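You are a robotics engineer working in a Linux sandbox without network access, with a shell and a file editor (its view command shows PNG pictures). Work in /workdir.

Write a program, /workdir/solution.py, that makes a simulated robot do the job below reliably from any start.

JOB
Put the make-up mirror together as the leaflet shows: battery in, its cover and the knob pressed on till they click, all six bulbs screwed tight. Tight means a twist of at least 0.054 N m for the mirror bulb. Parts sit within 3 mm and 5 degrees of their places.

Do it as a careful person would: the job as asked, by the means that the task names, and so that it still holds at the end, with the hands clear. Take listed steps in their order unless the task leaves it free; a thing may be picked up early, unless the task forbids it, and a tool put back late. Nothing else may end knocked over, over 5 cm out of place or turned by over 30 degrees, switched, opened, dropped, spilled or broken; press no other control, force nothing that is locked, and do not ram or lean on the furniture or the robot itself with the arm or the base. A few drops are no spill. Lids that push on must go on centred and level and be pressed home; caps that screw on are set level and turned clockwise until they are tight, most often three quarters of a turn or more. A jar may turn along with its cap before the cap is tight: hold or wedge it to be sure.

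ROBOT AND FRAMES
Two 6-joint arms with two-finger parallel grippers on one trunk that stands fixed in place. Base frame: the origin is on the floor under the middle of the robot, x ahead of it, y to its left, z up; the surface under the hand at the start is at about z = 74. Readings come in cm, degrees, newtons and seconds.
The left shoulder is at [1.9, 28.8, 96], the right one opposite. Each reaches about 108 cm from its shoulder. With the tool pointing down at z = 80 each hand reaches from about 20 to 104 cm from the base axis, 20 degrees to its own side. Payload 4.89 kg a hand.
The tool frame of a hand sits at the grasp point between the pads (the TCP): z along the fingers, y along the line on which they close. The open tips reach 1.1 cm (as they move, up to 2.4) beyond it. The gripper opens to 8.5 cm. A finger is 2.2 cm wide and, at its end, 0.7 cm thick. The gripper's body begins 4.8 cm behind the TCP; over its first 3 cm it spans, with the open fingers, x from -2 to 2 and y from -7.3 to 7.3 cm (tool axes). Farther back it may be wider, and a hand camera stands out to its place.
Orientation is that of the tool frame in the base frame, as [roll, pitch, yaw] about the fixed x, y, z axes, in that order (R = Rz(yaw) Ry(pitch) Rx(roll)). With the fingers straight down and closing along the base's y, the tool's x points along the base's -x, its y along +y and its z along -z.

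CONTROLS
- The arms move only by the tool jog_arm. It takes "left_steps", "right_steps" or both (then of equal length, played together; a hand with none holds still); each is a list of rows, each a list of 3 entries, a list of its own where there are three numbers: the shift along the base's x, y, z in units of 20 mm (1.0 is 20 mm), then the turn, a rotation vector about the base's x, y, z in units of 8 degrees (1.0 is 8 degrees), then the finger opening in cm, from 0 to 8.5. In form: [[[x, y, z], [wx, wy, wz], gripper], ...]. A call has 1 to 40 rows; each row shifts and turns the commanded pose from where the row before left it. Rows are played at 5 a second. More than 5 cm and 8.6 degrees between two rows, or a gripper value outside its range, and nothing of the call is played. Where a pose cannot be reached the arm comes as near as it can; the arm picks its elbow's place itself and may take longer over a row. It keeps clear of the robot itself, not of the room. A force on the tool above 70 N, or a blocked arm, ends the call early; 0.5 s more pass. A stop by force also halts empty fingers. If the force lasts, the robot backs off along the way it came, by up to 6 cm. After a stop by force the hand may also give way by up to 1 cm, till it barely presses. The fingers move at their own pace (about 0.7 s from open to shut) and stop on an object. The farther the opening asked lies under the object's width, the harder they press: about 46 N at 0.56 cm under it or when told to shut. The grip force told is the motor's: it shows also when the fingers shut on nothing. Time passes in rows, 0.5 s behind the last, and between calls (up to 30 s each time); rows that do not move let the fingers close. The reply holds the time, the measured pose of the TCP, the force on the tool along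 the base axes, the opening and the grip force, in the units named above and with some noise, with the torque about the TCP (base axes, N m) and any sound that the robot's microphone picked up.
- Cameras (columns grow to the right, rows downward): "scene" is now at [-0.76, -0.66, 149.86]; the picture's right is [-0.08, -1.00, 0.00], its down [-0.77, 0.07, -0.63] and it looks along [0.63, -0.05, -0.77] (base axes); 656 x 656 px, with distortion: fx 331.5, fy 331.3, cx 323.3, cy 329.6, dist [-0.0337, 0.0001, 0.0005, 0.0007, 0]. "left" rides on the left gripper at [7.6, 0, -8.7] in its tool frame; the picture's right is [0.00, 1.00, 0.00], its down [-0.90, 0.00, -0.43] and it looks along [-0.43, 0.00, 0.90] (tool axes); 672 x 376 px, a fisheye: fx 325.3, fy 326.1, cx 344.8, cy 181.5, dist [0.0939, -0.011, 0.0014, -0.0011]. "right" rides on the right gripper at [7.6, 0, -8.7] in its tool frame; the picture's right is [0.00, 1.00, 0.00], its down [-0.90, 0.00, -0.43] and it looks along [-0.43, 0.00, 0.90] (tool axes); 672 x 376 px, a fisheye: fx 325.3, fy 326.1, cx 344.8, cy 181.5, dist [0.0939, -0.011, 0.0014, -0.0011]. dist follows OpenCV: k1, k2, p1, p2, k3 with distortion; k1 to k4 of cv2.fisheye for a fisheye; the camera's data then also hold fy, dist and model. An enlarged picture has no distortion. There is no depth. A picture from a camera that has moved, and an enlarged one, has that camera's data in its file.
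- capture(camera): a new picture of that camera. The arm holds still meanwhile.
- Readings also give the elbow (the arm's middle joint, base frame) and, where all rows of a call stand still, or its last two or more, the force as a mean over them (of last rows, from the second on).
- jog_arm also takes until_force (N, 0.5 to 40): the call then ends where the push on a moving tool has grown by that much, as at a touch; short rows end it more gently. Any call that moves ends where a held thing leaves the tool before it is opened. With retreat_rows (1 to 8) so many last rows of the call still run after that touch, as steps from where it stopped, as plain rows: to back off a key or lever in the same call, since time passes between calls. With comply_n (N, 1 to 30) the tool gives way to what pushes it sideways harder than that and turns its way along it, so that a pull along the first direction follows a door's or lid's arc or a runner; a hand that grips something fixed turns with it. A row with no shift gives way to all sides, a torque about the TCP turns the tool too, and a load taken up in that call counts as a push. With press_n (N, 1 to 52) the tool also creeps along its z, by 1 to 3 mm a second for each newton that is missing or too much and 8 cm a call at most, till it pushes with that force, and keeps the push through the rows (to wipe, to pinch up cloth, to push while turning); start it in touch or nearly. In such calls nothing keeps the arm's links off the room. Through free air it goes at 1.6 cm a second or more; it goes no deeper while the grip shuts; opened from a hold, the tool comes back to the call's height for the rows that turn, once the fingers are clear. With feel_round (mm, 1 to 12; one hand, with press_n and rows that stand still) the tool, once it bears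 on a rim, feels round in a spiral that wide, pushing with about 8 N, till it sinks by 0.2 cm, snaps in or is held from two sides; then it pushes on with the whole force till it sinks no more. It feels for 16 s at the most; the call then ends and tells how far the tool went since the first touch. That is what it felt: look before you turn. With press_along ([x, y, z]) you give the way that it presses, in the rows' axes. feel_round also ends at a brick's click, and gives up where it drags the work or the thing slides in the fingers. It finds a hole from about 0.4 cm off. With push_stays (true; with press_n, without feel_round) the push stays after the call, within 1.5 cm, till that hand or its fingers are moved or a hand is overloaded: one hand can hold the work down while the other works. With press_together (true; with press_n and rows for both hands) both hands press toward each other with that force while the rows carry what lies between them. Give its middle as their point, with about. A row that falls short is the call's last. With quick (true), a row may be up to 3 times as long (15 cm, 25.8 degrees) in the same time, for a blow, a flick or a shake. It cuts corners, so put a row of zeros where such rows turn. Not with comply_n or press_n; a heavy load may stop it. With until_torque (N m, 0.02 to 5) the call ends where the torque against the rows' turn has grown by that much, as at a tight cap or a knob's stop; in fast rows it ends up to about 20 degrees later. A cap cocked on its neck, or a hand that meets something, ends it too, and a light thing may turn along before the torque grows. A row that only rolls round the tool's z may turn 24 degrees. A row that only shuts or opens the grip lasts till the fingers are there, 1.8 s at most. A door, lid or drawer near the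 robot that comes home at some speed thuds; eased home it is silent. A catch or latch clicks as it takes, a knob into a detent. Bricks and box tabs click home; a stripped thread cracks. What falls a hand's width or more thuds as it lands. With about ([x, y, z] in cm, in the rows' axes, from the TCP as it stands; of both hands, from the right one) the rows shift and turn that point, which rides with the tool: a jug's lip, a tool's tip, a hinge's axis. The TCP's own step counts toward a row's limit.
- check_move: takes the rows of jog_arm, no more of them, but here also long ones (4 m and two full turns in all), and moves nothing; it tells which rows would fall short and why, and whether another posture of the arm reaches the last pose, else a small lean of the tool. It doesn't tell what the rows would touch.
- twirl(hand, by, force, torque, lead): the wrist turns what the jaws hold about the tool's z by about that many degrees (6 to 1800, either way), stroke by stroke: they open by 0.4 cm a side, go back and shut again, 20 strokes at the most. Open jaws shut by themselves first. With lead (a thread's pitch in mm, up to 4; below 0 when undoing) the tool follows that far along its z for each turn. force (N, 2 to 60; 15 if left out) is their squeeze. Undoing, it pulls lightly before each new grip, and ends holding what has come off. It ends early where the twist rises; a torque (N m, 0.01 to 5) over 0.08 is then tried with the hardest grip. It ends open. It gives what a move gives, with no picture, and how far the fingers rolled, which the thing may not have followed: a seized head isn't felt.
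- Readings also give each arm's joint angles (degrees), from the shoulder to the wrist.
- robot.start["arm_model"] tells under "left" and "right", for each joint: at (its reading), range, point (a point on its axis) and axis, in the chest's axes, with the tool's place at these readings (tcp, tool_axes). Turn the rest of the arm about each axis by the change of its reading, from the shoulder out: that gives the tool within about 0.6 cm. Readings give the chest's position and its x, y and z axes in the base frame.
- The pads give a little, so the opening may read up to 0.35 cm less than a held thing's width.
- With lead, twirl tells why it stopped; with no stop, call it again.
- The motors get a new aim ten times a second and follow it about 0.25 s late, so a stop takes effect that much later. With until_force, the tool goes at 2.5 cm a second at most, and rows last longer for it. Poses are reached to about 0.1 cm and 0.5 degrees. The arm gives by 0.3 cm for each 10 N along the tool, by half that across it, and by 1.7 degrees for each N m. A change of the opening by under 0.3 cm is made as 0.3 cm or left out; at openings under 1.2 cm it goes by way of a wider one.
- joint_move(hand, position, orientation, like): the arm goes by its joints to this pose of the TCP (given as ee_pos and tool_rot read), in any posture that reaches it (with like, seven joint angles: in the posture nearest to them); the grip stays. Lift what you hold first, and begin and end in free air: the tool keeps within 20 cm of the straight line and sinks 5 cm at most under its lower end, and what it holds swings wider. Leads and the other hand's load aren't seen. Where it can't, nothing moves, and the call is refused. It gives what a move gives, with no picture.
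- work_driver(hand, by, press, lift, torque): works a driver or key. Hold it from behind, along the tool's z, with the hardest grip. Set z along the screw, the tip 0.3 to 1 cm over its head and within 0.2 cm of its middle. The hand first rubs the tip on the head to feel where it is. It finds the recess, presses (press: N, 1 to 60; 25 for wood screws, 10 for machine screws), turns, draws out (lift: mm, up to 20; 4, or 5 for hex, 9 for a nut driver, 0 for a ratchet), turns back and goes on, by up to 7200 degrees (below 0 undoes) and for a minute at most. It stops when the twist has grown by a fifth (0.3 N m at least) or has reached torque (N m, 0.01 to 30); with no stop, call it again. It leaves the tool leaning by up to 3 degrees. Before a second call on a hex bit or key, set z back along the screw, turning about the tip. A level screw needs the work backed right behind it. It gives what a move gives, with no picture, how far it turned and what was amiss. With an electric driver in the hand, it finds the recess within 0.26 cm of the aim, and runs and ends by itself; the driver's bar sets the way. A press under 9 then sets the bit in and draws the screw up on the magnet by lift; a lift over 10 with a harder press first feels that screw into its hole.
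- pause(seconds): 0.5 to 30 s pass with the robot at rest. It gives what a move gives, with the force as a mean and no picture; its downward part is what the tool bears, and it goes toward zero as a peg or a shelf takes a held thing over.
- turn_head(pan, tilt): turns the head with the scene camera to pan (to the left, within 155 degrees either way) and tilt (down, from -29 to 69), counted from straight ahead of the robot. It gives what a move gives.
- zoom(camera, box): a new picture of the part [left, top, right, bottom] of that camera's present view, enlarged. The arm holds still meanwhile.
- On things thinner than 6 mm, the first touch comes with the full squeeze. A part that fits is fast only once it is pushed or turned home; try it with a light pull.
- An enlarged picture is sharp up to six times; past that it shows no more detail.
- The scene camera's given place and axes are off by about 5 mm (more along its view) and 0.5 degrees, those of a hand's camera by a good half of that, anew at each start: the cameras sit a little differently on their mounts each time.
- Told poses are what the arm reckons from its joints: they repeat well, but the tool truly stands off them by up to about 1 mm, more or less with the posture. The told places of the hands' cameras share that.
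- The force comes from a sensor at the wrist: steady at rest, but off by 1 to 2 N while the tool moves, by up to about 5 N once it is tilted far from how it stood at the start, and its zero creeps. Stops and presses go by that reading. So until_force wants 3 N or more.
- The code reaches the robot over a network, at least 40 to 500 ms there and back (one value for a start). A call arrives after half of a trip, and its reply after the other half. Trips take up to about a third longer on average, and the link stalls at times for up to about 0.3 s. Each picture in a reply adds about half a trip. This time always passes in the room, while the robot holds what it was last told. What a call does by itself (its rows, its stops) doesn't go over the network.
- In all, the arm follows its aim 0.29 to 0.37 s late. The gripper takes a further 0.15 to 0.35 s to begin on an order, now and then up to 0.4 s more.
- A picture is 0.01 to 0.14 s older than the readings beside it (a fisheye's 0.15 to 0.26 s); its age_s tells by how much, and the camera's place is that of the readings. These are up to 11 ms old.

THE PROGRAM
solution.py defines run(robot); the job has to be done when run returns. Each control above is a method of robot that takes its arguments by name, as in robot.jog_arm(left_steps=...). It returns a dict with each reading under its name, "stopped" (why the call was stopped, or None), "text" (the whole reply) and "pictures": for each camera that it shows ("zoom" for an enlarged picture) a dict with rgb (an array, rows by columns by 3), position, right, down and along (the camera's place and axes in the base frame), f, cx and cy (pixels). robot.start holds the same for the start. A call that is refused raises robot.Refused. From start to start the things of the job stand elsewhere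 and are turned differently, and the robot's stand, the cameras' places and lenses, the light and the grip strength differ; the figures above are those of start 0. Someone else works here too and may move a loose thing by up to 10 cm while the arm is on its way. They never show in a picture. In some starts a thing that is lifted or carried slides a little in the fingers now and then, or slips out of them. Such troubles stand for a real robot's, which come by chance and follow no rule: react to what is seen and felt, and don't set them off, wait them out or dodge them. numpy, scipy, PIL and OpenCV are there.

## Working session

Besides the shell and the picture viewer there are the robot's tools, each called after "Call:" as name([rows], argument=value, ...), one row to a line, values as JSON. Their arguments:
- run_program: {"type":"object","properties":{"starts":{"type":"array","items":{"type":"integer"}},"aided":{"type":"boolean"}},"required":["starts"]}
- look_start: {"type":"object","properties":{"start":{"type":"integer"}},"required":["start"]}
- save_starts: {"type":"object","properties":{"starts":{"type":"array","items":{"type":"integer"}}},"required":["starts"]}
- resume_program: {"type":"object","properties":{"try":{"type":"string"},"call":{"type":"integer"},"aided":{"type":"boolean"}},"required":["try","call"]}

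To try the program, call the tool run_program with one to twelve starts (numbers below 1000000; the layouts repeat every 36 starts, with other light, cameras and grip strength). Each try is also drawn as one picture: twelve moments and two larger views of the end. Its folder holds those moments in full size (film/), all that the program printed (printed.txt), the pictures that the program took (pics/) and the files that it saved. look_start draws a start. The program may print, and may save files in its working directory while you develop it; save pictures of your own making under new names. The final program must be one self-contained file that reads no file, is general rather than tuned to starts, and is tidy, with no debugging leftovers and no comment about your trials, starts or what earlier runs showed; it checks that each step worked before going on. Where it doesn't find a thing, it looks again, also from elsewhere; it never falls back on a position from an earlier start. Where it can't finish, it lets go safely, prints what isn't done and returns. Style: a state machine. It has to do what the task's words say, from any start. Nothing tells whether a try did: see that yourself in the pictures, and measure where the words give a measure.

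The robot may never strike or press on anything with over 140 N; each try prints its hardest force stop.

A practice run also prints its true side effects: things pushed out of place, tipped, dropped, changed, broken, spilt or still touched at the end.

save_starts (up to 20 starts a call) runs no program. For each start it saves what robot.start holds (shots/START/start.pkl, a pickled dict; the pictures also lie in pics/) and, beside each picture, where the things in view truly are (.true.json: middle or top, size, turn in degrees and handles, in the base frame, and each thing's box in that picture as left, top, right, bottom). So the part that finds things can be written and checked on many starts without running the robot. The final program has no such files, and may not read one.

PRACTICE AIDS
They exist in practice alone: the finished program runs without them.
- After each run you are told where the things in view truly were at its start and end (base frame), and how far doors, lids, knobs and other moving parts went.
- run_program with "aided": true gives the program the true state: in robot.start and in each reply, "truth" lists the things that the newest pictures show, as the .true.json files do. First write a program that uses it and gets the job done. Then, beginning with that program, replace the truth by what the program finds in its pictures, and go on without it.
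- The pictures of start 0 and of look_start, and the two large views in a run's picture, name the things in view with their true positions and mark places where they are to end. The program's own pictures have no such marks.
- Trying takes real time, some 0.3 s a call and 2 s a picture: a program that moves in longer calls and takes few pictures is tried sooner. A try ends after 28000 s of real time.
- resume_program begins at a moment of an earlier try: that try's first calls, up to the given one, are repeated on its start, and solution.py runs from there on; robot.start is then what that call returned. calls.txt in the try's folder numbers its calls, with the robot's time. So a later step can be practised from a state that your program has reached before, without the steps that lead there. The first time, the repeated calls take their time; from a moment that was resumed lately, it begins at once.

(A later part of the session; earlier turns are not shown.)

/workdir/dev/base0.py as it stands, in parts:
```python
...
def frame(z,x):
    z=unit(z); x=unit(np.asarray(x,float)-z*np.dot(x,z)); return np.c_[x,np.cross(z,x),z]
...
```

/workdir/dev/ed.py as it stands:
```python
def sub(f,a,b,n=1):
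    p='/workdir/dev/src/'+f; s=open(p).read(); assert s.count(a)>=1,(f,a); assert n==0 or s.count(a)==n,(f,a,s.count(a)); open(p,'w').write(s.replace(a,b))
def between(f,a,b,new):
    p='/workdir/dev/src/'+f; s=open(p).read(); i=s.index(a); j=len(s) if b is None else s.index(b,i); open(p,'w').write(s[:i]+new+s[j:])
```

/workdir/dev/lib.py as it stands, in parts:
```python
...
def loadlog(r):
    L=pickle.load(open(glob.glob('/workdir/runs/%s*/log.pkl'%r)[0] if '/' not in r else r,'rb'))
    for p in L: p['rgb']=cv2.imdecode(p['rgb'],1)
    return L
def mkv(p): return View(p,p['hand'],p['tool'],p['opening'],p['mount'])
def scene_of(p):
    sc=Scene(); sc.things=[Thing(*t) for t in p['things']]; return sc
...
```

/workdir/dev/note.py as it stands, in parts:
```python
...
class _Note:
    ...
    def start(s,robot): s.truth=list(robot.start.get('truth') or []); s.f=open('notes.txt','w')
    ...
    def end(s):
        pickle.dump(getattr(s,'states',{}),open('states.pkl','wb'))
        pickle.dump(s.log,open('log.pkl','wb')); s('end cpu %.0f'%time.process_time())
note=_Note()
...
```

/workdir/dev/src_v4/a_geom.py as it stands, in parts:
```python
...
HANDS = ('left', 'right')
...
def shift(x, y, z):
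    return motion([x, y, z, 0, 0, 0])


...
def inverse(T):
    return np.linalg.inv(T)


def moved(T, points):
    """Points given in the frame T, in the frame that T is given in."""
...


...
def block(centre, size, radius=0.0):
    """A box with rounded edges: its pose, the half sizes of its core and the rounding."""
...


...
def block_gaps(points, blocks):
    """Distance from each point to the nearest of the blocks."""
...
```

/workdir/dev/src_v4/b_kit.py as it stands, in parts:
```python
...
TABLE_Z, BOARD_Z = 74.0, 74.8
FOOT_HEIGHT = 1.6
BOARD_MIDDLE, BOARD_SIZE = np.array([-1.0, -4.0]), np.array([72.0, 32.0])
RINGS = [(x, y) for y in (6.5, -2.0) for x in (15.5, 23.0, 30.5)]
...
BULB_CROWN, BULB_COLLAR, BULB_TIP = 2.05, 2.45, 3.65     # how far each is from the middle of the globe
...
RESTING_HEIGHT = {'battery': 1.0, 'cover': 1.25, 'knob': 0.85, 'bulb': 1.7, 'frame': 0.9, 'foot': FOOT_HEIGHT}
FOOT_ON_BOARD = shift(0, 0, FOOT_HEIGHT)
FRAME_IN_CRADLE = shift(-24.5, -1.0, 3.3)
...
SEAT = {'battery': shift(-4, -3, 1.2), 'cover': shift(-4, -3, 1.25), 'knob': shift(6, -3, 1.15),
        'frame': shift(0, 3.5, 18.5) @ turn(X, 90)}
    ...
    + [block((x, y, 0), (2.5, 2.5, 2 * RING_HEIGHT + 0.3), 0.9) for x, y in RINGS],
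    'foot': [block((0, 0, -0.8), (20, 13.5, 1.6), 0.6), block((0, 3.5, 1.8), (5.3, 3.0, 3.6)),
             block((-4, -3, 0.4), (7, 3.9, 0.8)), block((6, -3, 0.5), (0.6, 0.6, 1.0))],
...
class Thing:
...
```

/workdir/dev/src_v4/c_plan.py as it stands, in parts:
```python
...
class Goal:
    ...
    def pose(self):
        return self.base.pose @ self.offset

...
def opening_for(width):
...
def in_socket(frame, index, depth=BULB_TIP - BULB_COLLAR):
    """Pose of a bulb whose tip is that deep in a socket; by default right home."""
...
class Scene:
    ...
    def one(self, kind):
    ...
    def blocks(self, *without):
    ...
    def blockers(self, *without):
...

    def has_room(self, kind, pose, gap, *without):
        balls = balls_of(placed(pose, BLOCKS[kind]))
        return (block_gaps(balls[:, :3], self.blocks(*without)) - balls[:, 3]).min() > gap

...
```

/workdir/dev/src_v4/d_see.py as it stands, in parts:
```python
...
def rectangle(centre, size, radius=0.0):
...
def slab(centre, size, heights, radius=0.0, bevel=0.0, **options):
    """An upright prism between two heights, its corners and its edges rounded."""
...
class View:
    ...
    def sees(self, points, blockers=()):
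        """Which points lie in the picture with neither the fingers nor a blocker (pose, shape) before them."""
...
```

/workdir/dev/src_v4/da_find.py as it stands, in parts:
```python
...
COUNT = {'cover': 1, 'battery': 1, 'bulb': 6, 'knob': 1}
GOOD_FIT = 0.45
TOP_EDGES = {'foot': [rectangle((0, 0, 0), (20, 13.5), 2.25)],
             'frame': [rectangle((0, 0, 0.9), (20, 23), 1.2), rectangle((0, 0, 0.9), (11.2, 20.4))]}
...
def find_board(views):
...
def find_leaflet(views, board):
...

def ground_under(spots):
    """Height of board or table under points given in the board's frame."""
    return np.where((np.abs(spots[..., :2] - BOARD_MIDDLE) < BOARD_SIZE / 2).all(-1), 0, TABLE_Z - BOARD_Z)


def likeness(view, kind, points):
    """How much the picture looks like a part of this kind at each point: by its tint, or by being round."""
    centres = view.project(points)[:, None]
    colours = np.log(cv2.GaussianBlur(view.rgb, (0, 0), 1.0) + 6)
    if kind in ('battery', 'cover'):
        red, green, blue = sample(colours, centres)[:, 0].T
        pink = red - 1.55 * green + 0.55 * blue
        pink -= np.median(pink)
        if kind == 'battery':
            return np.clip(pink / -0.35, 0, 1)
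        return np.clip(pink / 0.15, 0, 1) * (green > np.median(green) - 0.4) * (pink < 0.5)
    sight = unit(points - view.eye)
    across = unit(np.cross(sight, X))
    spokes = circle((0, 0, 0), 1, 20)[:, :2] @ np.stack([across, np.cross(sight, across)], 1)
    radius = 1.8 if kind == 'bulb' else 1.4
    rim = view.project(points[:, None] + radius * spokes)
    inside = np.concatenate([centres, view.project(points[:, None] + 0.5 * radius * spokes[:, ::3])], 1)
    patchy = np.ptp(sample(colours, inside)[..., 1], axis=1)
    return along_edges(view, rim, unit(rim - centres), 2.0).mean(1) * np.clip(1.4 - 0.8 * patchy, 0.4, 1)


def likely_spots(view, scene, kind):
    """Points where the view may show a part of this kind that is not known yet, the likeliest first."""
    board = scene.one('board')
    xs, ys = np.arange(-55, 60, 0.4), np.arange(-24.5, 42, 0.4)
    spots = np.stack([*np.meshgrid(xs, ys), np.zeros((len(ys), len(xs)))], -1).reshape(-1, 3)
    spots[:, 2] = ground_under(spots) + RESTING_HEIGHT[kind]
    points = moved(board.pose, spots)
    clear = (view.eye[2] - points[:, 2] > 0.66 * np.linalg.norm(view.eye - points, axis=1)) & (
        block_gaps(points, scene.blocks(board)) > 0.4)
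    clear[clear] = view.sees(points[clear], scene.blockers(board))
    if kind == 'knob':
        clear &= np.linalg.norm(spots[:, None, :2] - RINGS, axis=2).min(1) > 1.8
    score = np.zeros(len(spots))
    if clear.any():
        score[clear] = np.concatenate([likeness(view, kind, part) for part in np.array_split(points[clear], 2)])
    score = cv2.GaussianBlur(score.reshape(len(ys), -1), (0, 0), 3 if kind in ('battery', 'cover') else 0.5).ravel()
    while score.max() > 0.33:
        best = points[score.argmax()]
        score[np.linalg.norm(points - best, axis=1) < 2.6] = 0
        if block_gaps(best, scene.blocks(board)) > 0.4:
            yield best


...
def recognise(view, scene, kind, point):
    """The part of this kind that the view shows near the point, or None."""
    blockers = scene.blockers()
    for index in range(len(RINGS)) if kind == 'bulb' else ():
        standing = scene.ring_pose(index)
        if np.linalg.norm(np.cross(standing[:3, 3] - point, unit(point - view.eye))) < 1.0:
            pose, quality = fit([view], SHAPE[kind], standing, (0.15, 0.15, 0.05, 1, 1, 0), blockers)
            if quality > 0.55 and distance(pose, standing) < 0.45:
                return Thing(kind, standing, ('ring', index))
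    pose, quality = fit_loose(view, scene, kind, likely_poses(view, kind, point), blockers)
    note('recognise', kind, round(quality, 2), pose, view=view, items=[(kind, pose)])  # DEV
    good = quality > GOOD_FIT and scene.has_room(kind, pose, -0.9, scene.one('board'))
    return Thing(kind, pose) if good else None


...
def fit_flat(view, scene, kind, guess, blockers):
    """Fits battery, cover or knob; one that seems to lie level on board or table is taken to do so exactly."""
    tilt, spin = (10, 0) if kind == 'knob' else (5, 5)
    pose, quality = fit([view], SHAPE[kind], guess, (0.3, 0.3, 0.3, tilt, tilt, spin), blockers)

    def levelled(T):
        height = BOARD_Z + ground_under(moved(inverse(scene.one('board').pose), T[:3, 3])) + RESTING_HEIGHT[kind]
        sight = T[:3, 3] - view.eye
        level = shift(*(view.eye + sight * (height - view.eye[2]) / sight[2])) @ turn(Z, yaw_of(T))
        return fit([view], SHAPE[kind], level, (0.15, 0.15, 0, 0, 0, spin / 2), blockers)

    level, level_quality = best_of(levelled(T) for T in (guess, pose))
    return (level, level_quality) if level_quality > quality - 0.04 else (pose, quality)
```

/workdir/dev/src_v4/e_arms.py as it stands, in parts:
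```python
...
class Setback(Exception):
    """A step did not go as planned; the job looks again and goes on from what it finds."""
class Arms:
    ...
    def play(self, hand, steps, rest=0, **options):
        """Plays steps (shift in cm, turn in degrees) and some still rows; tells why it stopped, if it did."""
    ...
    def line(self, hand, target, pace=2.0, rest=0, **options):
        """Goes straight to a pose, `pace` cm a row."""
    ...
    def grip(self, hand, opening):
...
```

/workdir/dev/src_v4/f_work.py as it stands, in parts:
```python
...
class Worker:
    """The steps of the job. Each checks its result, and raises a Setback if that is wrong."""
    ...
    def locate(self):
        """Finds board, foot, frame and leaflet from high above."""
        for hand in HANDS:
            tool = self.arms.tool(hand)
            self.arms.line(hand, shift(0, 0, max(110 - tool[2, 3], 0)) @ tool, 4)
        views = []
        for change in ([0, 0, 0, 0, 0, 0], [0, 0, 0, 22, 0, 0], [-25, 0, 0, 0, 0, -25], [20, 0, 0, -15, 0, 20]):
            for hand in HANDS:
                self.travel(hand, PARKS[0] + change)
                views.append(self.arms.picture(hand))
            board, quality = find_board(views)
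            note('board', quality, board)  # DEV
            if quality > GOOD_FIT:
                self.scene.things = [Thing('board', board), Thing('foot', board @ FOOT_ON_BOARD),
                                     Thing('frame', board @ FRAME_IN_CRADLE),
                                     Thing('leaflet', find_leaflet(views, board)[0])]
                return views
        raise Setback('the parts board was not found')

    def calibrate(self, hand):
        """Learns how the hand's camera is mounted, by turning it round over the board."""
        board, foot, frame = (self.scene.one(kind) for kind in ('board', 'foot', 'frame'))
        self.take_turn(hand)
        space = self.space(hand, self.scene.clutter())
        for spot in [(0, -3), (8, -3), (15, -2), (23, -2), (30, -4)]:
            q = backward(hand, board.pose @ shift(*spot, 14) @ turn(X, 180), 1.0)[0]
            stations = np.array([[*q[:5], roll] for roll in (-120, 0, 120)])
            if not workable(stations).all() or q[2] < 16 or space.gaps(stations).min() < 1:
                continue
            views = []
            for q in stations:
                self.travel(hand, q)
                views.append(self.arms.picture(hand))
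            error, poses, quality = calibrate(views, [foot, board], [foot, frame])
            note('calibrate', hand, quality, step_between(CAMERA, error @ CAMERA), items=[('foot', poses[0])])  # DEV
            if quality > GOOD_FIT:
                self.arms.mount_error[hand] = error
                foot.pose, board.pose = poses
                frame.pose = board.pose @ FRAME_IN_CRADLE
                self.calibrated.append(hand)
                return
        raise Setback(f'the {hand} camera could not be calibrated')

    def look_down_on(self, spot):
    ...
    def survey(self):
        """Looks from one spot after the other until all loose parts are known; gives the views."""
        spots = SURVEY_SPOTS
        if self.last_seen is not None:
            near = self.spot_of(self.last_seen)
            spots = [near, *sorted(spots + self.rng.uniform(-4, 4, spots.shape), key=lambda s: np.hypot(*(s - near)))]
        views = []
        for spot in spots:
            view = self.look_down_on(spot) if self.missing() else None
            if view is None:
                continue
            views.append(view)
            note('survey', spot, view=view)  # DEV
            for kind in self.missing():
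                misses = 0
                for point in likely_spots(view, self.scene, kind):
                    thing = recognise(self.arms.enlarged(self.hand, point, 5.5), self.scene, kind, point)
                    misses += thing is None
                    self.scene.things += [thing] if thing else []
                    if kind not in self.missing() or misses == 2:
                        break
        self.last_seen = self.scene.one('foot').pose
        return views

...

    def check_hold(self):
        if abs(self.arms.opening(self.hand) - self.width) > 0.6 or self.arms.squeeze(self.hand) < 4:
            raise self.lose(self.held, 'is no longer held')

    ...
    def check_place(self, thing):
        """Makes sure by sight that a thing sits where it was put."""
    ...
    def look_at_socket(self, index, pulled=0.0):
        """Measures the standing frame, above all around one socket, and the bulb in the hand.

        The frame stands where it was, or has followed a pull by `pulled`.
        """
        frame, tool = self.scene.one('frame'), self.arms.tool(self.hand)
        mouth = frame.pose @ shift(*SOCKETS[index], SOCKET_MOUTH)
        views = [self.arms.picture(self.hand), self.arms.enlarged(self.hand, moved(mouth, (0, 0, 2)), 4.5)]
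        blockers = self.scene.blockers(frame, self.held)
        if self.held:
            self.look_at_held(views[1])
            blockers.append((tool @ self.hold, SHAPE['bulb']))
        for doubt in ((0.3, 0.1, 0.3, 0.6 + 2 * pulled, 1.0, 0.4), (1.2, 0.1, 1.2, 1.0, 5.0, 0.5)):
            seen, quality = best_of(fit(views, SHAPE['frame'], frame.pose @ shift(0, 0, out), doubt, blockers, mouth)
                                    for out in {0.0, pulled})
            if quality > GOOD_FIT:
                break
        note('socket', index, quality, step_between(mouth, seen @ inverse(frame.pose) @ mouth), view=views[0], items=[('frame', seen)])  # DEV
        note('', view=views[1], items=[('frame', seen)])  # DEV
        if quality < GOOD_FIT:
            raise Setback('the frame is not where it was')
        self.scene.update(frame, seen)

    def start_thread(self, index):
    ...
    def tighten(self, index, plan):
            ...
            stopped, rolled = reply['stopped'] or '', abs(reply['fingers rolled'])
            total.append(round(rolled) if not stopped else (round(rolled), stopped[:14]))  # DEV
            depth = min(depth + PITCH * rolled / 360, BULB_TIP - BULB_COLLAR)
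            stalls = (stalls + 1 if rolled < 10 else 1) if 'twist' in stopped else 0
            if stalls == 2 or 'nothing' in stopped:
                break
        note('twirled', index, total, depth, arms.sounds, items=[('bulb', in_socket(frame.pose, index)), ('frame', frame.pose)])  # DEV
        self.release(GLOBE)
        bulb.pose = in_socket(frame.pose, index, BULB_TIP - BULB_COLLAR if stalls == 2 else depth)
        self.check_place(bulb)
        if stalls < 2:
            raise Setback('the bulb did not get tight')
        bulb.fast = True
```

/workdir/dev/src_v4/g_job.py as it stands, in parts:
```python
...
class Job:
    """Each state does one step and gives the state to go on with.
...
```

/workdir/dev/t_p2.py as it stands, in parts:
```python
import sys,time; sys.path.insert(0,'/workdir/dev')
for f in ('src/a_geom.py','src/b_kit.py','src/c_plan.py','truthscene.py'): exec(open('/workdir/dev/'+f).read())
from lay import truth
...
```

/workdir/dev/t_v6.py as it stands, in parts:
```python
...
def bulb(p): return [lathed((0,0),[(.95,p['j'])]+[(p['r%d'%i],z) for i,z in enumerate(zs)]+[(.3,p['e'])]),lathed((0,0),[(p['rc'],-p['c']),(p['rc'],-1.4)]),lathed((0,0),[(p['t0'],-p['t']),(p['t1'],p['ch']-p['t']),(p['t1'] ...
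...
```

```bash
cd /workdir; cat dev/src/d_see.py
```

```text
# ---------------------------------------------------------------- pictures and outlines

CAMERA_AXIS = unit([-0.43, 0, 0.903])
CAMERA = pose_of((7.6, 0, -8.7), CAMERA_AXIS, Y)     # the hand camera in the tool frame
CHANNELS = np.array([[1 / 3, 1 / 3, 1 / 3], [1.6, -1.6, 0], [0.8, 0.8, -1.6]], np.float32)


class Solid:
    """A convex piece of a thing; its silhouette and its sharp edges show in pictures."""

    def __init__(self, points, creases=False, shown=True):
        hull = ConvexHull(points)
        self.planes = np.unique(hull.equations.round(5), axis=0)
        self.centre = hull.points.mean(0)
        self.radius = np.linalg.norm(hull.points - self.centre, axis=1).max()
        face, corner = np.nonzero((hull.neighbors > np.arange(len(hull.neighbors))[:, None]) & shown)
        self.ends = hull.points[np.stack([hull.simplices[face, (corner + k) % 3] for k in (1, 2)], 1)]
        self.normals = hull.equations[np.stack([face, hull.neighbors[face, corner]], 1), :3]
        self.sharp = ((self.normals[:, 0] * self.normals[:, 1]).sum(1) < 0.5) & creases

    def edges_seen_from(self, eye):
        facing = np.einsum('efk,ek->ef', self.normals, eye - self.ends[:, 0]) > 0
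        return self.ends[(facing[:, 0] != facing[:, 1]) | (self.sharp & facing.any(1))]

    def hides(self, points, eye):
        sight = eye - points
        along = np.clip(((self.centre - points) * sight).sum(1) / (sight * sight).sum(1), 0, 1)
        hidden = np.linalg.norm(points + along[:, None] * sight - self.centre, axis=1) < self.radius
        height = points[hidden] @ self.planes[:, :3].T + self.planes[:, 3] + 0.02
        slope = sight[hidden] @ self.planes[:, :3].T
        crossing = -height / np.where(np.abs(slope) < 1e-9, 1e-9, slope)
        hidden[hidden] = (np.where(slope < -1e-9, crossing, 0).max(1, initial=0)
                          < np.where(slope >= -1e-9, crossing, 1).min(1, initial=1))
        return hidden


class Marking:
    """A flat outline, running anticlockwise as seen from the side on which it shows."""

    def __init__(self, points):
        self.ends = np.stack([points, np.roll(points, -1, 0)], 1)
        self.normal = unit(np.cross(self.ends[:, 0], self.ends[:, 1]).sum(0))

    def edges_seen_from(self, eye):
        return self.ends if unit(eye - self.ends[0, 0]) @ self.normal > 0.15 else self.ends[:0]

    def hides(self, points, eye):
        return np.zeros(len(points), bool)


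def circle(centre, radius, count=36):
    angle = np.linspace(0, 2 * np.pi, count, endpoint=False)
    return np.add(centre, radius * np.c_[np.cos(angle), np.sin(angle), 0 * angle])


def rectangle(centre, size, radius=0.0):
    corners = []
    for quarter, sign in enumerate([(1, 1), (-1, 1), (-1, -1), (1, -1)]):
        angle = (quarter + np.linspace(0, 1, 9 if radius else 1)) * np.pi / 2
        flat = np.multiply(sign, np.divide(size, 2) - radius) + radius * np.c_[np.cos(angle), np.sin(angle)]
        corners.append(np.c_[flat, 0 * angle])
    return np.add(centre, np.vstack(corners))


def slab(centre, size, heights, radius=0.0, bevel=0.0, **options):
    """An upright prism between two heights, its corners and its edges rounded."""
    low, high = heights
    layers = [(z, bevel * (1 - np.cos(a))) for a in np.radians((0, 30, 60, 90) if bevel else (0,))
              for z in (low + bevel * (1 - np.sin(a)), high - bevel * (1 - np.sin(a)))]
    return Solid(np.vstack([rectangle((*centre, z), np.subtract(size, 2 * inset), max(radius - inset, 0))
                            for z, inset in layers]), **options)


def lathed(centre, profile, **options):
    return Solid(np.vstack([circle((*centre, z), radius) for radius, z in profile]), **options)


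def ring_shape(index):
    return [lathed(RINGS[index], [(1.3, 0), (1.3, RING_HEIGHT)], creases=True),
            Marking(circle((*RINGS[index], RING_HEIGHT), 0.7))]


def socket_shape(index):
    return [lathed(SOCKETS[index], [(1.16, 0.9), (1.16, SOCKET_MOUTH - 0.08), (1.08, SOCKET_MOUTH)])]


SHAPE = {
    'board': [Marking(rectangle((*BOARD_MIDDLE, 0), BOARD_SIZE - 1.18))]
    + [piece for i in range(len(RINGS)) for piece in ring_shape(i)],
    'foot': [slab((0, 0), (20, 13.5), (-1.6, 0), 2.25, 0.1), slab((-4, -3), (6.9, 3.9), (0, 0.75)),
             slab((0, 3.5), (5.3, 3.0), (0, 3.6)), Marking(circle((6, -3, 0.05), 0.9))],
    'frame': [slab((0, 0), (20, 23), (-0.9, 0.9), 1.2, 0.1), slab((0, -15), (3.72, 7), (-0.9, 0.9), 0.1, 0.1),
              Marking(rectangle((0, 0, 0.95), (11.2, 20.4)))]
    + [piece for i in range(len(SOCKETS)) for piece in socket_shape(i)],
    'leaflet': [Solid(moved(LEAFLET_FACE, np.vstack([rectangle((0, 14.85, z), (42.3, 29.7)) for z in (0, -0.1)])))],
    'battery': [slab((0, 0), SIZE['battery'][:2], (-1.0, 1.0), 0.22, 0.22),
                Marking(rectangle((0, 0, 0.94), np.subtract(SIZE['battery'][:2], 0.12), 0.16))],
    'cover': [slab((0, 0), SIZE['cover'][:2], (-1.25, 1.25), 0.38, 0.2),
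              Marking(rectangle((0, 0, 1.195), np.subtract(SIZE['cover'][:2], 0.11), 0.32))],
    'knob': [lathed((0, 0), [(1.32, -0.85), (1.32, 0.58), (1.17, 0.85)]), Marking(circle((0, 0, 0.85), 1.17))],
    'bulb': [lathed((0, 0), [(0.95, -1.65), (1.51, -1.1), (1.7, -0.55), (1.73, 0), (1.69, 0.65), (1.54, 1.1),
                             (1.35, 1.45), (0.95, 1.8), (0.3, 2.05)]),
             lathed((0, 0), [(0.95, -BULB_COLLAR), (0.95, -1.4)]),
             lathed((0, 0), [(0.41, -BULB_TIP), (0.65, 0.24 - BULB_TIP), (0.65, -BULB_COLLAR)])],
}


def finger_shape(opening):
    tip, pad = tip_reach(opening), opening / 2
    plate = list(product((-1.2, 1.2), (pad - 0.08, pad + 0.9), (tip + 0.1, tip - 3.9)))
    linkage = [(way * x, y, z) for way in (1, -1) for x, y, z in (
        (0.9, pad + 0.7, tip - 0.4), (0.9, pad + 1.4, tip - 0.5), (2.1, pad + 0.2, tip - 3.3),
        (2.1, pad + 2.0, tip - 2.8), (1.2, pad + 3.4, tip - 3.6), (2.1, 0.3, -6.0), (2.1, 7.0, -7.5))]
    return [Solid(np.multiply(points, (1, way, 1)), shown=False) for points in (plate, linkage) for way in (1, -1)]


def through_lens(picture, local):
    """Pixels of points given in the camera's own frame."""
    radius = np.maximum(np.hypot(local[..., 0], local[..., 1]), 1e-9)
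    if picture.get('model') == 'fisheye':
        angle = np.minimum(np.arctan2(radius, local[..., 2]), 1.5)
        scale = angle * np.polyval([*picture['dist'][::-1], 1], angle ** 2) / radius
    else:
        scale = 1 / np.maximum(local[..., 2], 1e-3)
    focal = (picture['f'], picture.get('fy', picture['f']))
    return local[..., :2] * scale[..., None] * focal + (picture['cx'], picture['cy'])


class View:
    """A picture of a hand camera with all that is needed to measure in it."""

    def __init__(self, picture, hand, tool, opening, mount_error):
        self.picture, self.hand, self.tool = picture, hand, tool
        self.rgb = picture['rgb'].astype(np.float32)
        self.told = np.eye(4)
        self.told[:3] = np.c_[picture['right'], picture['down'], picture['along'], picture['position']]
        self.fingers = [(tool, finger_shape(opening))]
        self.focal = float(picture['f'])
        self.channels = self.rgb @ CHANNELS.T
        self.fields = {}
        self.correct(mount_error)

    def correct(self, mount_error):
        self.camera = self.tool @ mount_error @ inverse(self.tool) @ self.told
        self.eye = self.camera[:3, 3]

    def project(self, points):
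        return through_lens(self.picture, (np.asarray(points, float) - self.eye) @ self.camera[:3, :3])

    def holds(self, pixels, margin=3):
        return ((pixels > margin) & (pixels < np.array(self.rgb.shape[1::-1]) - 1 - margin)).all(-1)

    def sees(self, points, blockers=()):
        """Which points lie in the picture with neither the fingers nor a blocker (pose, shape) before them."""
        seen = self.holds(self.project(points))
        for pose, shape in [*self.fingers, *blockers]:
            local, eye = moved(inverse(pose), points), moved(inverse(pose), self.eye)
            for piece in shape:
                seen[seen] = ~piece.hides(local[seen], eye)
        return seen

    def pixels_per_cm(self, point):
        return self.focal / np.linalg.norm(point - self.eye, axis=-1)

    def field(self, blur):
        """Edge directions as vectors of doubled angle, about one long on a clean edge and short on texture."""
        blur = round(max(blur, 0.7) * 2) / 2
        if blur not in self.fields:
            smooth = cv2.GaussianBlur(self.channels, (0, 0), max(0.5 * blur, 0.8))
            dx, dy = (cv2.Sobel(smooth, cv2.CV_32F, *order, scale=1 / 8) for order in ((1, 0), (0, 1)))
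            tensor = np.dstack([(dx * dx - dy * dy).sum(2), 2 * (dx * dy).sum(2), (dx * dx + dy * dy).sum(2)])
            tensor = cv2.GaussianBlur(tensor, (0, 0), 0.6 * blur)
            faint = 0.07 * (smooth[..., 0] + 25) / max(blur, 1.5)
            self.fields[blur] = tensor[..., :2] / (tensor[..., 2] + faint ** 2)[..., None]
        return self.fields[blur]


def sample(image, pixels):
    """Values of an image at pixel positions given as a two-dimensional array."""
    pixels = np.clip(pixels, -100, 3000).astype(np.float32)
    return cv2.remap(image, pixels[..., 0], pixels[..., 1], cv2.INTER_LINEAR, borderMode=cv2.BORDER_CONSTANT)


def along_edges(view, pixels, normals, blur):
    """How well the picture's edges at these pixels run across the given normals, from -1 to 1."""
    found, (nx, ny) = sample(view.field(blur), pixels), np.moveaxis(normals, -1, 0)
    return found[..., 0] * (nx * nx - ny * ny) + found[..., 1] * 2 * nx * ny


class Outline:
    """Points along the edges that a shape shows in a view, with the edges' normals in the picture."""

    def __init__(self, view, shape, pose, blockers=(), count=260):
        self.view = view
        eye = moved(inverse(pose), view.eye)
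        edges = [piece.edges_seen_from(eye) for piece in shape]
        owner = np.repeat(np.arange(len(shape)), [len(e) for e in edges])
        edges = np.concatenate(edges)
        cuts = (np.linalg.norm(edges[:, 1] - edges[:, 0], axis=1) / 1.5).astype(int) + 1
        part = np.arange(cuts.sum()) - np.repeat(np.cumsum(cuts) - cuts, cuts)
        along = np.repeat((edges[:, 1] - edges[:, 0]) / cuts[:, None], cuts, 0)
        ends, owner = np.repeat(edges[:, 0], cuts, 0) + (part + 1)[:, None] * along, np.repeat(owner, cuts)
        sight = ends - along / 2 - eye
        length = np.cumsum(np.linalg.norm(np.cross(along, sight), axis=1) / (sight * sight).sum(1)
                           * view.holds(view.project(moved(pose, ends - along / 2)), -20))
        spacing = max(length[-1] / count, 1.5 / view.focal) if len(length) else 1
        marks = np.arange(spacing / 2, length[-1], spacing) if len(length) else np.zeros(0)
        index = np.searchsorted(length, marks)
        share = (length[index] - marks) / np.diff(length, prepend=0)[index]
        points = ends[index] - share[:, None] * along[index]
        seen = view.sees(moved(pose, points), blockers)
        for number, piece in enumerate(shape):
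            others = seen & (owner[index] != number)
            seen[others] = ~piece.hides(points[others], eye)
        self.points, self.owner = points[seen], owner[index][seen]
        self.pixels = view.project(moved(pose, self.points))
        tangent = unit(view.project(moved(pose, self.points + 0.01 * unit(along[index][seen]))) - self.pixels)
        self.normals = tangent[:, ::-1] * (1, -1)
        self.scale = view.pixels_per_cm(moved(pose, self.points))

    def agreement(self, poses, blur):
        """For each pose, the sum of how well the points fall on edges of the right direction."""
        if not len(self.points):
            return np.zeros(len(poses))
        pixels = self.view.project(moved(poses, self.points))
        return along_edges(self.view, pixels, self.normals, blur * np.median(self.scale)).sum(1)

    def measure(self, reach):
        """Looks across each point for the picture's edge: how far off it lies in pixels, and how clear it is."""
        if not len(self.points):
            return np.zeros(0), np.zeros(0)
        span = max(reach * np.median(self.scale), 2.5)
        pitch = max(span / 12, 0.5)
        offsets = np.arange(-int(span / pitch) - 2, int(span / pitch) + 3) * pitch
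        across = self.pixels[:, None] + offsets[:, None] * self.normals[:, None]
        tangent = self.normals[:, None, ::-1] * (1, -1) * max(pitch, 1.0)
        profile = np.mean([sample(self.view.channels, across + k * tangent) for k in (-2, -1, 0, 1, 2)], 0)
        change = np.linalg.norm(profile[:, 3:] + profile[:, 2:-1] - profile[:, 1:-2] - profile[:, :-3], axis=2)
        change /= profile[..., 0].mean(1, keepdims=True) + 25
        offsets = offsets[1:-2] + pitch / 2
        peak = (change[:, 1:-1] >= change[:, :-2]) & (change[:, 1:-1] > change[:, 2:])
        merit = np.sqrt(change[:, 1:-1]) * peak * np.exp(-0.7 * (offsets[1:-1] / span) ** 2)
        best, row = merit.argmax(1) + 1, np.arange(len(change))
        before, top, after = (change[row, best + k] for k in (-1, 0, 1))
        fraction = np.clip(0.5 * (before - after) / np.minimum(before - 2 * top + after, -1e-6), -0.5, 0.5)
        clear = np.clip(top / (0.12 * min(pitch, 1.0)) - 0.4, 0, 1) * peak.any(1) * self.view.holds(across).all(1)
        return offsets[best] + fraction * pitch, clear


def rigid_fit(residuals, doubt, start):
    """One step of least squares on `residuals(values)`, each value tied to zero by its doubt."""
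    free = np.flatnonzero(doubt > 0)
    now = residuals(start)
    slopes = np.stack([(residuals(start + 0.01 * np.eye(len(start))[i]) - now) / 0.01 for i in free], 1)
    prior = np.diag(1 / doubt[free] ** 2)
    values = start.copy()
    values[free] -= np.linalg.solve(slopes.T @ slopes + prior, slopes.T @ now + prior @ start[free])
    return values


def edge_terms(outline, reach):
    """Where the edges were found and how much each counts; stray edges count for little."""
    offset, clear = outline.measure(reach)
    tolerance = np.maximum(0.45 * reach * outline.scale, 1.2)
    weight = clear / (1 + (offset / tolerance) ** 2) ** 2
    noise = np.maximum(0.1 * outline.scale, 2.0)
    return outline.pixels + offset[:, None] * outline.normals, np.sqrt(weight) / noise


def fit(views, shape, guess, doubt, blockers=(), about=None, search=True):
    """Fits a shape to the edges in the views, and tells which share of its outline then lies on an edge.

    `doubt` is how far the guess may be off along and about the axes of the frame `about`
    (by default the base axes at the guess); zero holds that freedom fixed.
    """
    doubt = np.array(doubt, float)
    about = shift(*guess[:3, 3]) if about is None else about
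    held = inverse(about) @ guess

    def pose(values):
        return about @ motion(values) @ held

    def outlines(values, count):
        return [Outline(view, shape, pose(values), blockers, count) for view in views]

    values, spread = np.zeros(6), doubt.copy()
    rng = np.random.default_rng(0)
    for blur in doubt[:3].max() * np.array([0.4, 0.25, 0.15, 0.1]) if search else ():
        trials = np.vstack([values, values + rng.normal(size=(400, 6)) * spread])
        lines = outlines(values, 120)
        score = sum(line.agreement(pose(trials), blur) for line in lines)
        score = score / max(sum(len(line.points) for line in lines), 1)
        score -= 0.006 * ((trials / np.maximum(doubt, 1e-9)) ** 2).sum(1)
        best = trials[np.argsort(-score)[:12]]
        values, spread = best[0], np.maximum(1.2 * best.std(0), 0.35 * spread)
    for reach in (0.3, 0.2, 0.15, 0.1, 0.1):
        lines = outlines(values, 400)
        terms = [edge_terms(line, reach) for line in lines]

        def residuals(trial):
            return np.concatenate([((line.view.project(moved(pose(trial), line.points)) - found)
                                    * line.normals).sum(1) * weight for line, (found, weight) in zip(lines, terms)])

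        values = rigid_fit(residuals, doubt, values)
    lines = outlines(values, 400)
    points = sum(len(line.points) for line in lines)
    support = sum(line.agreement(pose(values)[None], 0.04)[0] for line in lines)
    return pose(values), support / (points + 10)


def best_of(fits):
    return max(fits, key=lambda found: found[1])


def mount_error(values):
    return shift(*CAMERA[:3, 3]) @ motion(values) @ shift(*-CAMERA[:3, 3])


def calibrate(views, things, blockers):
    """Finds how a hand camera sits on its mount from views of things that stand level and still."""
    def unpack(values):
        for view in views:
            view.correct(mount_error(values[:6]))
        return [stepped(thing.pose, step) for thing, step in zip(things, values[6:].reshape(-1, 6))]

    def others(thing):
        return [(other.pose, SHAPE[other.kind]) for other in blockers if other is not thing]

    doubt = np.array([0.35, 0.35, 0.35, 0.4, 0.4, 0.4] + [1, 1, 0, 0, 0, 2] * len(things))
    values = np.zeros(len(doubt))
    unpack(values)
    pairs = list(product(views, range(len(things))))
    seen = [fit([view], SHAPE[things[i].kind], things[i].pose, (0.6, 0.6, 0.4, 0, 0, 1), others(things[i]))[0]
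            for view, i in pairs]
    for reach in (0.12, 0.2, 0.12, 0.1):
        lines = [Outline(view, SHAPE[things[i].kind], pose, others(things[i]), 600)
                 for (view, i), pose in zip(pairs, seen)]
        terms = [edge_terms(line, reach) for line in lines]

        def residuals(trial):
            poses = unpack(trial)
            return np.concatenate([((view.project(moved(poses[i], line.points)) - found) * line.normals).sum(1)
                                   * weight for (view, i), line, (found, weight) in zip(pairs, lines, terms)])

        values = rigid_fit(residuals, doubt, rigid_fit(residuals, doubt, values))
        poses = unpack(values)
        seen = [poses[i] for _, i in pairs]
    support = sum(line.agreement(pose[None], 0.04)[0] for line, pose in zip(lines, seen))
    return mount_error(values[:6]), poses, support / (sum(len(line.points) for line in lines) + 10)
```

```bash
cd /workdir; python - <<'E'
import glob,re,collections,numpy as np
D=collections.defaultdict(list)
for f in glob.glob('runs/02[037]_*/notes.txt'):
    for l in open(f):
        w=l.split()
        if len(w)<4: continue
        try:
            if w[2]=='placed': D['placed q '+w[3]].append(float(w[4])); D['placed off '+w[3]].append(float(w[5]))
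            if w[2]=='again': D['again '+w[3]].append(float(w[4]))
            if w[2]=='held': D['held '+w[3]].append(max(float(w[4]),float(w[5])))
            if w[2]=='base': D['base '+w[3]].append(float(w[4]))
            if w[2]=='socket': D['socket'].append(float(w[4]))
            if w[2]=='calibrate': D['cal'].append(float(w[4]))
            if w[2]=='board': D['board'].append(float(w[3]))
            if w[2]=='find': D['find '+w[4]].append(float(w[5]))
            if w[2]=='press': D['press force'].append(float(w[3]))
        except ValueError: pass
for k in sorted(D):
    v=np.sort(D[k]); print(k,len(v),'low',v[:5],'med',np.median(v).round(2),'high',v[-3:])
E
```

```text
again battery 37 low [0.83 0.84 0.84 0.85 0.85] med 0.86 high [0.91 0.91 0.92]
again bulb 494 low [0.   0.   0.02 0.07 0.09] med 0.74 high [0.87 0.88 0.88]
again cover 38 low [0.04 0.29 0.53 0.69 0.75] med 0.85 high [0.9 0.9 0.9]
again foot 8 low [0.86 0.86 0.87 0.88 0.88] med 0.88 high [0.88 0.89 0.89]
again frame 41 low [0.77 0.77 0.77 0.78 0.78] med 0.81 high [0.87 0.87 0.87]
again knob 39 low [0.01 0.02 0.61 0.64 0.7 ] med 0.77 high [0.84 0.85 0.86]
base board 256 low [0.54 0.55 0.57 0.57 0.57] med 0.72 high [0.86 0.86 0.86]
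base foot 112 low [0.72 0.73 0.73 0.73 0.74] med 0.81 high [0.88 0.88 0.88]
board 36 low [0.46 0.51 0.52 0.57 0.58] med 0.66 high [0.76 0.81 0.81]
cal 72 low [0.83 0.83 0.84 0.84 0.84] med 0.87 high [0.89 0.9  0.9 ]
find foot 52 low [0.78 0.79 0.79 0.8  0.8 ] med 0.86 high [0.91 0.92 0.92]
find frame 14 low [0. 0. 0. 0. 0.] med 0.8 high [0.86 0.86 0.86]
held battery 36 low [0.72 0.73 0.73 0.74 0.74] med 0.77 high [0.81 0.82 0.82]
held bulb 549 low [0.34 0.37 0.37 0.38 0.38] med 0.57 high [0.78 0.78 0.8 ]
held cover 40 low [0.59 0.64 0.66 0.67 0.68] med 0.72 high [0.78 0.81 0.83]
held foot 16 low [0.41 0.42 0.42 0.42 0.42] med 0.44 high [0.63 0.63 0.64]
held frame 81 low [0.75 0.75 0.75 0.76 0.76] med 0.8 high [0.83 0.83 0.84]
held knob 36 low [0.7  0.71 0.73 0.74 0.74] med 0.78 high [0.82 0.82 0.84]
placed off battery 36 low [0.07 0.11 0.13 0.14 0.16] med 0.2 high [0.28 0.31 0.38]
placed off bulb 411 low [0.   0.01 0.01 0.01 0.01] med 0.08 high [0.4  0.54 0.56]
placed off cover 36 low [0.08 0.11 0.11 0.11 0.12] med 0.14 high [0.18 0.21 0.22]
placed off frame 33 low [0.   0.01 0.01 0.02 0.02] med 0.05 high [0.1  0.11 0.31]
placed off knob 36 low [0.02 0.03 0.03 0.04 0.05] med 0.09 high [0.15 0.15 0.15]
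placed q battery 36 low [0.82 0.85 0.86 0.86 0.86] med 0.88 high [0.9  0.9  0.91]
placed q bulb 411 low [0.   0.46 0.46 0.47 0.49] med 0.74 high [0.87 0.87 0.87]
placed q cover 36 low [0.73 0.75 0.75 0.75 0.75] med 0.78 high [0.82 0.83 0.84]
placed q frame 33 low [0.47 0.7  0.7  0.73 0.74] med 0.76 high [0.79 0.8  0.8 ]
placed q knob 36 low [0.78 0.79 0.79 0.79 0.79] med 0.82 high [0.89 0.9  0.9 ]
press force 170 low [14. 14. 14. 14. 14.] med 23.0 high [41. 41. 41.]
socket 432 low [0.63 0.63 0.63 0.64 0.65] med 0.76 high [0.85 0.85 0.86]
```

```bash
cd /workdir; for f in runs/02[037]_*/notes.txt; do awk -v f=$f '$3=="placed" && $4=="bulb" && ($6>0.27 || $5<0.5) {print substr(f,6,12), prev, substr($0,1,150)} $3!="TEXT"{prev=$3}' $f; done; grep -h " board " runs/02[037]_*/notes.txt | grep -v base | sort -k4 -n | head -4
```

```text
020_start10/ let 278 c136 placed bulb 0.49 0.06 [0.01 0.06 0.01 -0.37 -0.14 0.16] |bul err [0.09 0.15 -0.01] tilt 0/0 #34
020_start12/ let 424 c206 placed bulb 0.00 0.00 [0.00 0.00 0.00 0.00 0.00 0.00] |bul err [0.02 -0.00 -0.02] tilt 0/0 #48
020_start7/n let 379 c184 placed bulb 0.47 0.02 [0.01 -0.01 0.02 0.42 -0.41 0.16] |bul err [-0.06 0.08 -0.00] tilt 0/0 #49
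020_start9/n twirled 1356 c489 placed bulb 0.81 0.54 [-0.41 -0.33 -0.14 0.02 -0.17 -0.24] |bul err [-0.16 -0.06 -0.17] tilt 91/90 #87
023_start14/ let 385 c170 placed bulb 0.46 0.03 [0.00 0.01 0.03 0.44 -0.11 -0.01] |bul err [-0.01 0.13 0.01] tilt 0/0 #45
023_start18/ twirled 1004 c408 placed bulb 0.79 0.36 [-0.27 0.24 -0.02 -0.22 -0.19 -0.25] |bul err [0.03 -0.06 0.06] tilt 91/90 #87
023_start45/ twirled 1911 c645 placed bulb 0.81 0.56 [-0.56 0.03 -0.04 -0.05 -0.60 -0.67] |bul err [-0.17 -0.09 -0.13] tilt 92/91 #116
027_start43/ let 368 c157 placed bulb 0.49 0.09 [-0.06 0.06 0.03 -0.73 -0.74 0.26] |bul err [0.05 0.09 0.01] tilt 0/1 #40
027_start52/ twirled 1247 c446 placed bulb 0.79 0.28 [-0.09 0.26 -0.04 -0.39 -0.37 0.12] |bul err [0.00 0.12 -0.10] tilt 92/91 #85
027_start54/ let 283 c126 placed bulb 0.46 0.03 [-0.01 0.02 0.01 0.27 0.16 -0.07] |bul err [-0.01 0.05 -0.01] tilt 0/0 #33
027_start77/ twirled 1320 c455 placed bulb 0.76 0.40 [-0.26 0.30 -0.04 -0.24 -0.40 0.19] |bul err [0.04 0.14 -0.07] tilt 91/90 #84
10 c6 board 0.46 [82.93 -1.77 74.80]@-136
11 c6 board 0.51 [82.92 12.57 74.80]@-135
10 c6 board 0.52 [79.88 2.18 74.80]@-135
10 c6 board 0.57 [83.02 5.77 74.80]@-135
```

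```bash
cd /workdir; python - <<'E'
exec(open('dev/ed.py').read())
sub('f_work.py',"""        bulb.pose = in_socket(frame.pose, index, BULB_TIP - BULB_COLLAR if stalls == 2 else depth)
        self.check_place(bulb)
""","""        bulb.pose = in_socket(frame.pose, index, BULB_TIP - BULB_COLLAR if stalls == 2 else depth)
        self.look_at_socket(index)      # the frame has some play in the foot
        self.check_place(bulb)
""")
sub('f_work.py',"""        if quality < GOOD_FIT:
            raise Setback('the frame is not where it was')
""","""        if quality < GOOD_FIT:
            self.scene.one('foot').lost = True
            raise Setback('the mirror is not where it was')
""")
between('f_work.py',"            board, quality = find_board(views)\n","    def calibrate",'''            board, quality = find_board(views)
            note('board', quality, board)  # DEV
            if quality > GOOD_FIT + 0.1:
                break
        if quality < GOOD_FIT - 0.1:
            raise Setback('the parts board was not found')
        self.scene.things = [Thing('board', board), Thing('foot', board @ FOOT_ON_BOARD),
                             Thing('frame', board @ FRAME_IN_CRADLE), Thing('leaflet', find_leaflet(views, board)[0])]
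        return views

''')
sub('f_work.py',"""        raise Setback(f'the {hand} camera could not be calibrated')
""","""        self.scene.things, self.calibrated = [], []
        raise Setback(f'the {hand} camera does not show the board where it seemed to be')
""")
sub('f_work.py',"""        for hand in HANDS:
            tool = self.arms.tool(hand)
            self.arms.line(hand, shift(0, 0, max(110 - tool[2, 3], 0)) @ tool, 4)
""","""        for hand in HANDS:
            tool = self.arms.tool(hand)
            self.arms.line(hand, shift(0, 0, max(110 - tool[2, 3], 0)) @ tool, 4)
""")
# ground with the foot
between('da_find.py',"def ground_under(spots):","def likeness","")
sub('c_plan.py','''    def has_room(self''','''    def ground_under(self, points):
        """Height of the foot, the board or the table under points."""
        on_foot, on_board = (moved(inverse(self.one(kind).pose), points)[..., :2] for kind in ('foot', 'board'))
        return np.select([(np.abs(on_foot) < FOOT_SIZE / 2).all(-1),
                          (np.abs(on_board - BOARD_MIDDLE) < BOARD_SIZE / 2).all(-1)],
                         [BOARD_Z + FOOT_HEIGHT, BOARD_Z], TABLE_Z)

    def supports(self, kind):
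        """The things into or onto which a loose part of this kind may have sunk."""
        return [self.one('board')] + [self.one('foot')] * (kind in SEAT)

    def has_room(self''')
sub('b_kit.py',"FOOT_HEIGHT = 1.6\n","FOOT_SIZE, FOOT_HEIGHT = np.array([20.0, 13.5]), 1.6\n")
sub('b_kit.py',"block((0, 0, -0.8), (20, 13.5, 1.6), 0.6)","block((0, 0, -0.8), (*FOOT_SIZE, FOOT_HEIGHT), 0.6)")
sub('d_see.py',"slab((0, 0), (20, 13.5), (-1.6, 0)","slab((0, 0), FOOT_SIZE, (-FOOT_HEIGHT, 0)")
sub('da_find.py',"rectangle((0, 0, 0), (20, 13.5), 2.25)","rectangle((0, 0, 0), FOOT_SIZE, 2.25)")
between('da_find.py',"def likely_spots","    if kind == 'knob':\n        clear",'''def likely_spots(view, scene, kind, foot_too):
    """Points where the view may show a part of this kind that is not known yet, the likeliest first."""
    board = scene.one('board')
    xs, ys = np.arange(-55, 60, 0.4), np.arange(-24.5, 42, 0.4)
    spots = np.stack([*np.meshgrid(xs, ys), np.zeros((len(ys), len(xs)))], -1).reshape(-1, 3)
    points = moved(board.pose, spots)
    ground = scene.ground_under(points)
    points[:, 2] = ground + RESTING_HEIGHT[kind]
    clear = (view.eye[2] - points[:, 2] > 0.66 * np.linalg.norm(view.eye - points, axis=1)) & (
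        block_gaps(points, scene.blocks(*scene.supports(kind))) > 0.4) & ((ground <= BOARD_Z) | foot_too)
    sunk = (ground > BOARD_Z) * (kind in SEAT) * RESTING_HEIGHT[kind]       # in its seat only its top shows
    clear[clear] = view.sees((points + sunk[:, None] * Z)[clear], scene.blockers(board))
''')
sub('da_find.py',"        if block_gaps(best, scene.blocks(board)) > 0.4:","        if block_gaps(best, scene.blocks(*scene.supports(kind))) > 0.4:")
sub('da_find.py',"""    good = quality > GOOD_FIT and scene.has_room(kind, pose, -0.9, scene.one('board'))
""","""    needed = GOOD_FIT + 0.15 * (scene.ground_under(pose[:3, 3]) > BOARD_Z)      # the foot has edges of its own
    good = quality > needed and scene.has_room(kind, pose, -0.9, *scene.supports(kind))
""")
sub('da_find.py',"height = BOARD_Z + ground_under(moved(inverse(scene.one('board').pose), T[:3, 3])) + RESTING_HEIGHT[kind]","height = scene.ground_under(T[:3, 3]) + RESTING_HEIGHT[kind]")
sub('da_find.py',"one that seems to lie level on board or table is taken","one that seems to lie level on the ground is taken")
sub('f_work.py',"likely_spots(view, self.scene, kind):","likely_spots(view, self.scene, kind, self.last_seen is not None):")
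sub('f_work.py',"""    def check_hold(self):""","""    def check_hold(self):""")
E
cat > dev/x6.py <<'E'

# stress test: drop parts on purpose
_look = Worker.look_at_goal; _sock = Worker.look_at_socket; _dropped = []
def _drop(w, tag):
    _dropped.append(tag); note('DROP', tag); print('DROP', tag)
    r = np.random.default_rng(int(abs(w.arms.robot.start['left_ee_pos'][0]) * 100) + len(_dropped))
    w.arms.play(w.hand, (*r.normal(0, r.choice([0.3, 1.5, 3]), 2).clip(-4, 4), r.uniform(0, 1.5), 0, 0, 0), 1)
    w.arms.grip(w.hand, opening_for(w.width) + 0.5); w.check_hold()
def look(w, goal):
    k = w.held.kind
    if k in COUNT and k not in _dropped and goal.place: _drop(w, k)
    _look(w, goal)
def sock(w, index, pulled=0.0):
    if w.held and 'socket' not in _dropped: _drop(w, 'socket')
    _sock(w, index, pulled)
Worker.look_at_goal = look; Worker.look_at_socket = sock
MOST_SETBACKS = 12
_open = Job.open_sockets
def run(robot):
    note.start(robot); job = Job(robot); note.worker = job.worker
    k = int(abs(robot.start['left_ee_pos'][0]) * 100) % 4
    Job.open_sockets = lambda s: [i for i in _open(s) if i == k]
    try: return job.run()
    finally: note.end()
E
dev/build.sh; python - <<'E'
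exec(open('/workdir/dev/lib.py').read())
for r in ('027_start38','027_start91','027_start121','027_start52'):
    L=loadlog(r); p=[p for p in L if p['tag'].startswith('survey')][0]; sc=scene_of(p); v=mkv(p)
    for k in COUNT:
        print(r,k,[[moved(inverse(sc.one('board').pose),x)[:2].round().astype(int).tolist() for x,_ in zip(likely_spots(v,sc,k,f),range(5))] for f in (False,True)])
E
```

```text
2270 solution.py
027_start38 cover [[[27, -9], [25, -8], [29, -11], [29, -8], [25, -11]], [[27, -9], [29, -11], [24, -9], [29, -8], [25, -7]]]
027_start38 battery [[[12, -18], [9, -17], [13, -20], [15, -18], [12, -15]], [[12, -18], [9, -17], [13, -20], [15, -18], [12, -15]]]
027_start38 bulb [[[24, 3], [23, -16], [9, 13], [34, -13], [2, -17]], [[24, 3], [23, -16], [9, 13], [34, -13], [-5, -3]]]
027_start38 knob [[[2, -17], [24, -16], [25, 3], [35, -14], [9, 13]], [[2, -17], [24, -16], [25, 3], [35, -14], [9, 13]]]
027_start91 cover [[[38, -13], [40, -15], [35, -12], [38, -10], [37, -16]], [[38, -13], [40, -15], [35, -12], [38, -10], [37, -16]]]
027_start91 battery [[[-10, -12]], [[-10, -12]]]
027_start91 bulb [[[40, 8], [28, -3], [-7, 10], [34, 1], [2, -11]], [[40, 8], [28, -3], [-7, 10], [34, 1], [2, -11]]]
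027_start91 knob [[[2, -11], [41, 9], [-8, 11], [29, -3], [35, 1]], [[2, -11], [41, 9], [-8, 11], [29, -3], [35, 1]]]
027_start121 cover [[], []]
027_start121 battery [[[16, -11], [15, -14], [17, -9], [14, -9], [17, -14]], [[16, -11], [15, -14], [17, -9], [14, -9], [17, -14]]]
027_start121 bulb [[[1, -13], [39, 11], [35, -13], [21, 14], [29, 15]], [[1, -13], [39, 11], [35, -13], [21, 14], [29, 15]]]
027_start121 knob [[[1, -13], [40, 11], [30, 16], [36, -13], [22, 15]], [[1, -13], [40, 11], [30, 16], [36, -13], [22, 15]]]
027_start52 cover [[[29, 15], [27, 15], [24, 15], [32, 16], [31, 13]], [[29, 15], [27, 15], [32, 16], [24, 15], [31, 13]]]
027_start52 battery [[], []]
027_start52 bulb [[[28, -11], [27, 9], [18, 13], [37, -1], [19, -13]], [[28, -11], [27, 9], [18, 13], [37, -1], [19, -13]]]
027_start52 knob [[[19, -9], [27, 9], [19, -13], [29, -11], [18, 14]], [[19, -9], [27, 9], [19, -13], [29, -11], [18, 14]]]
```

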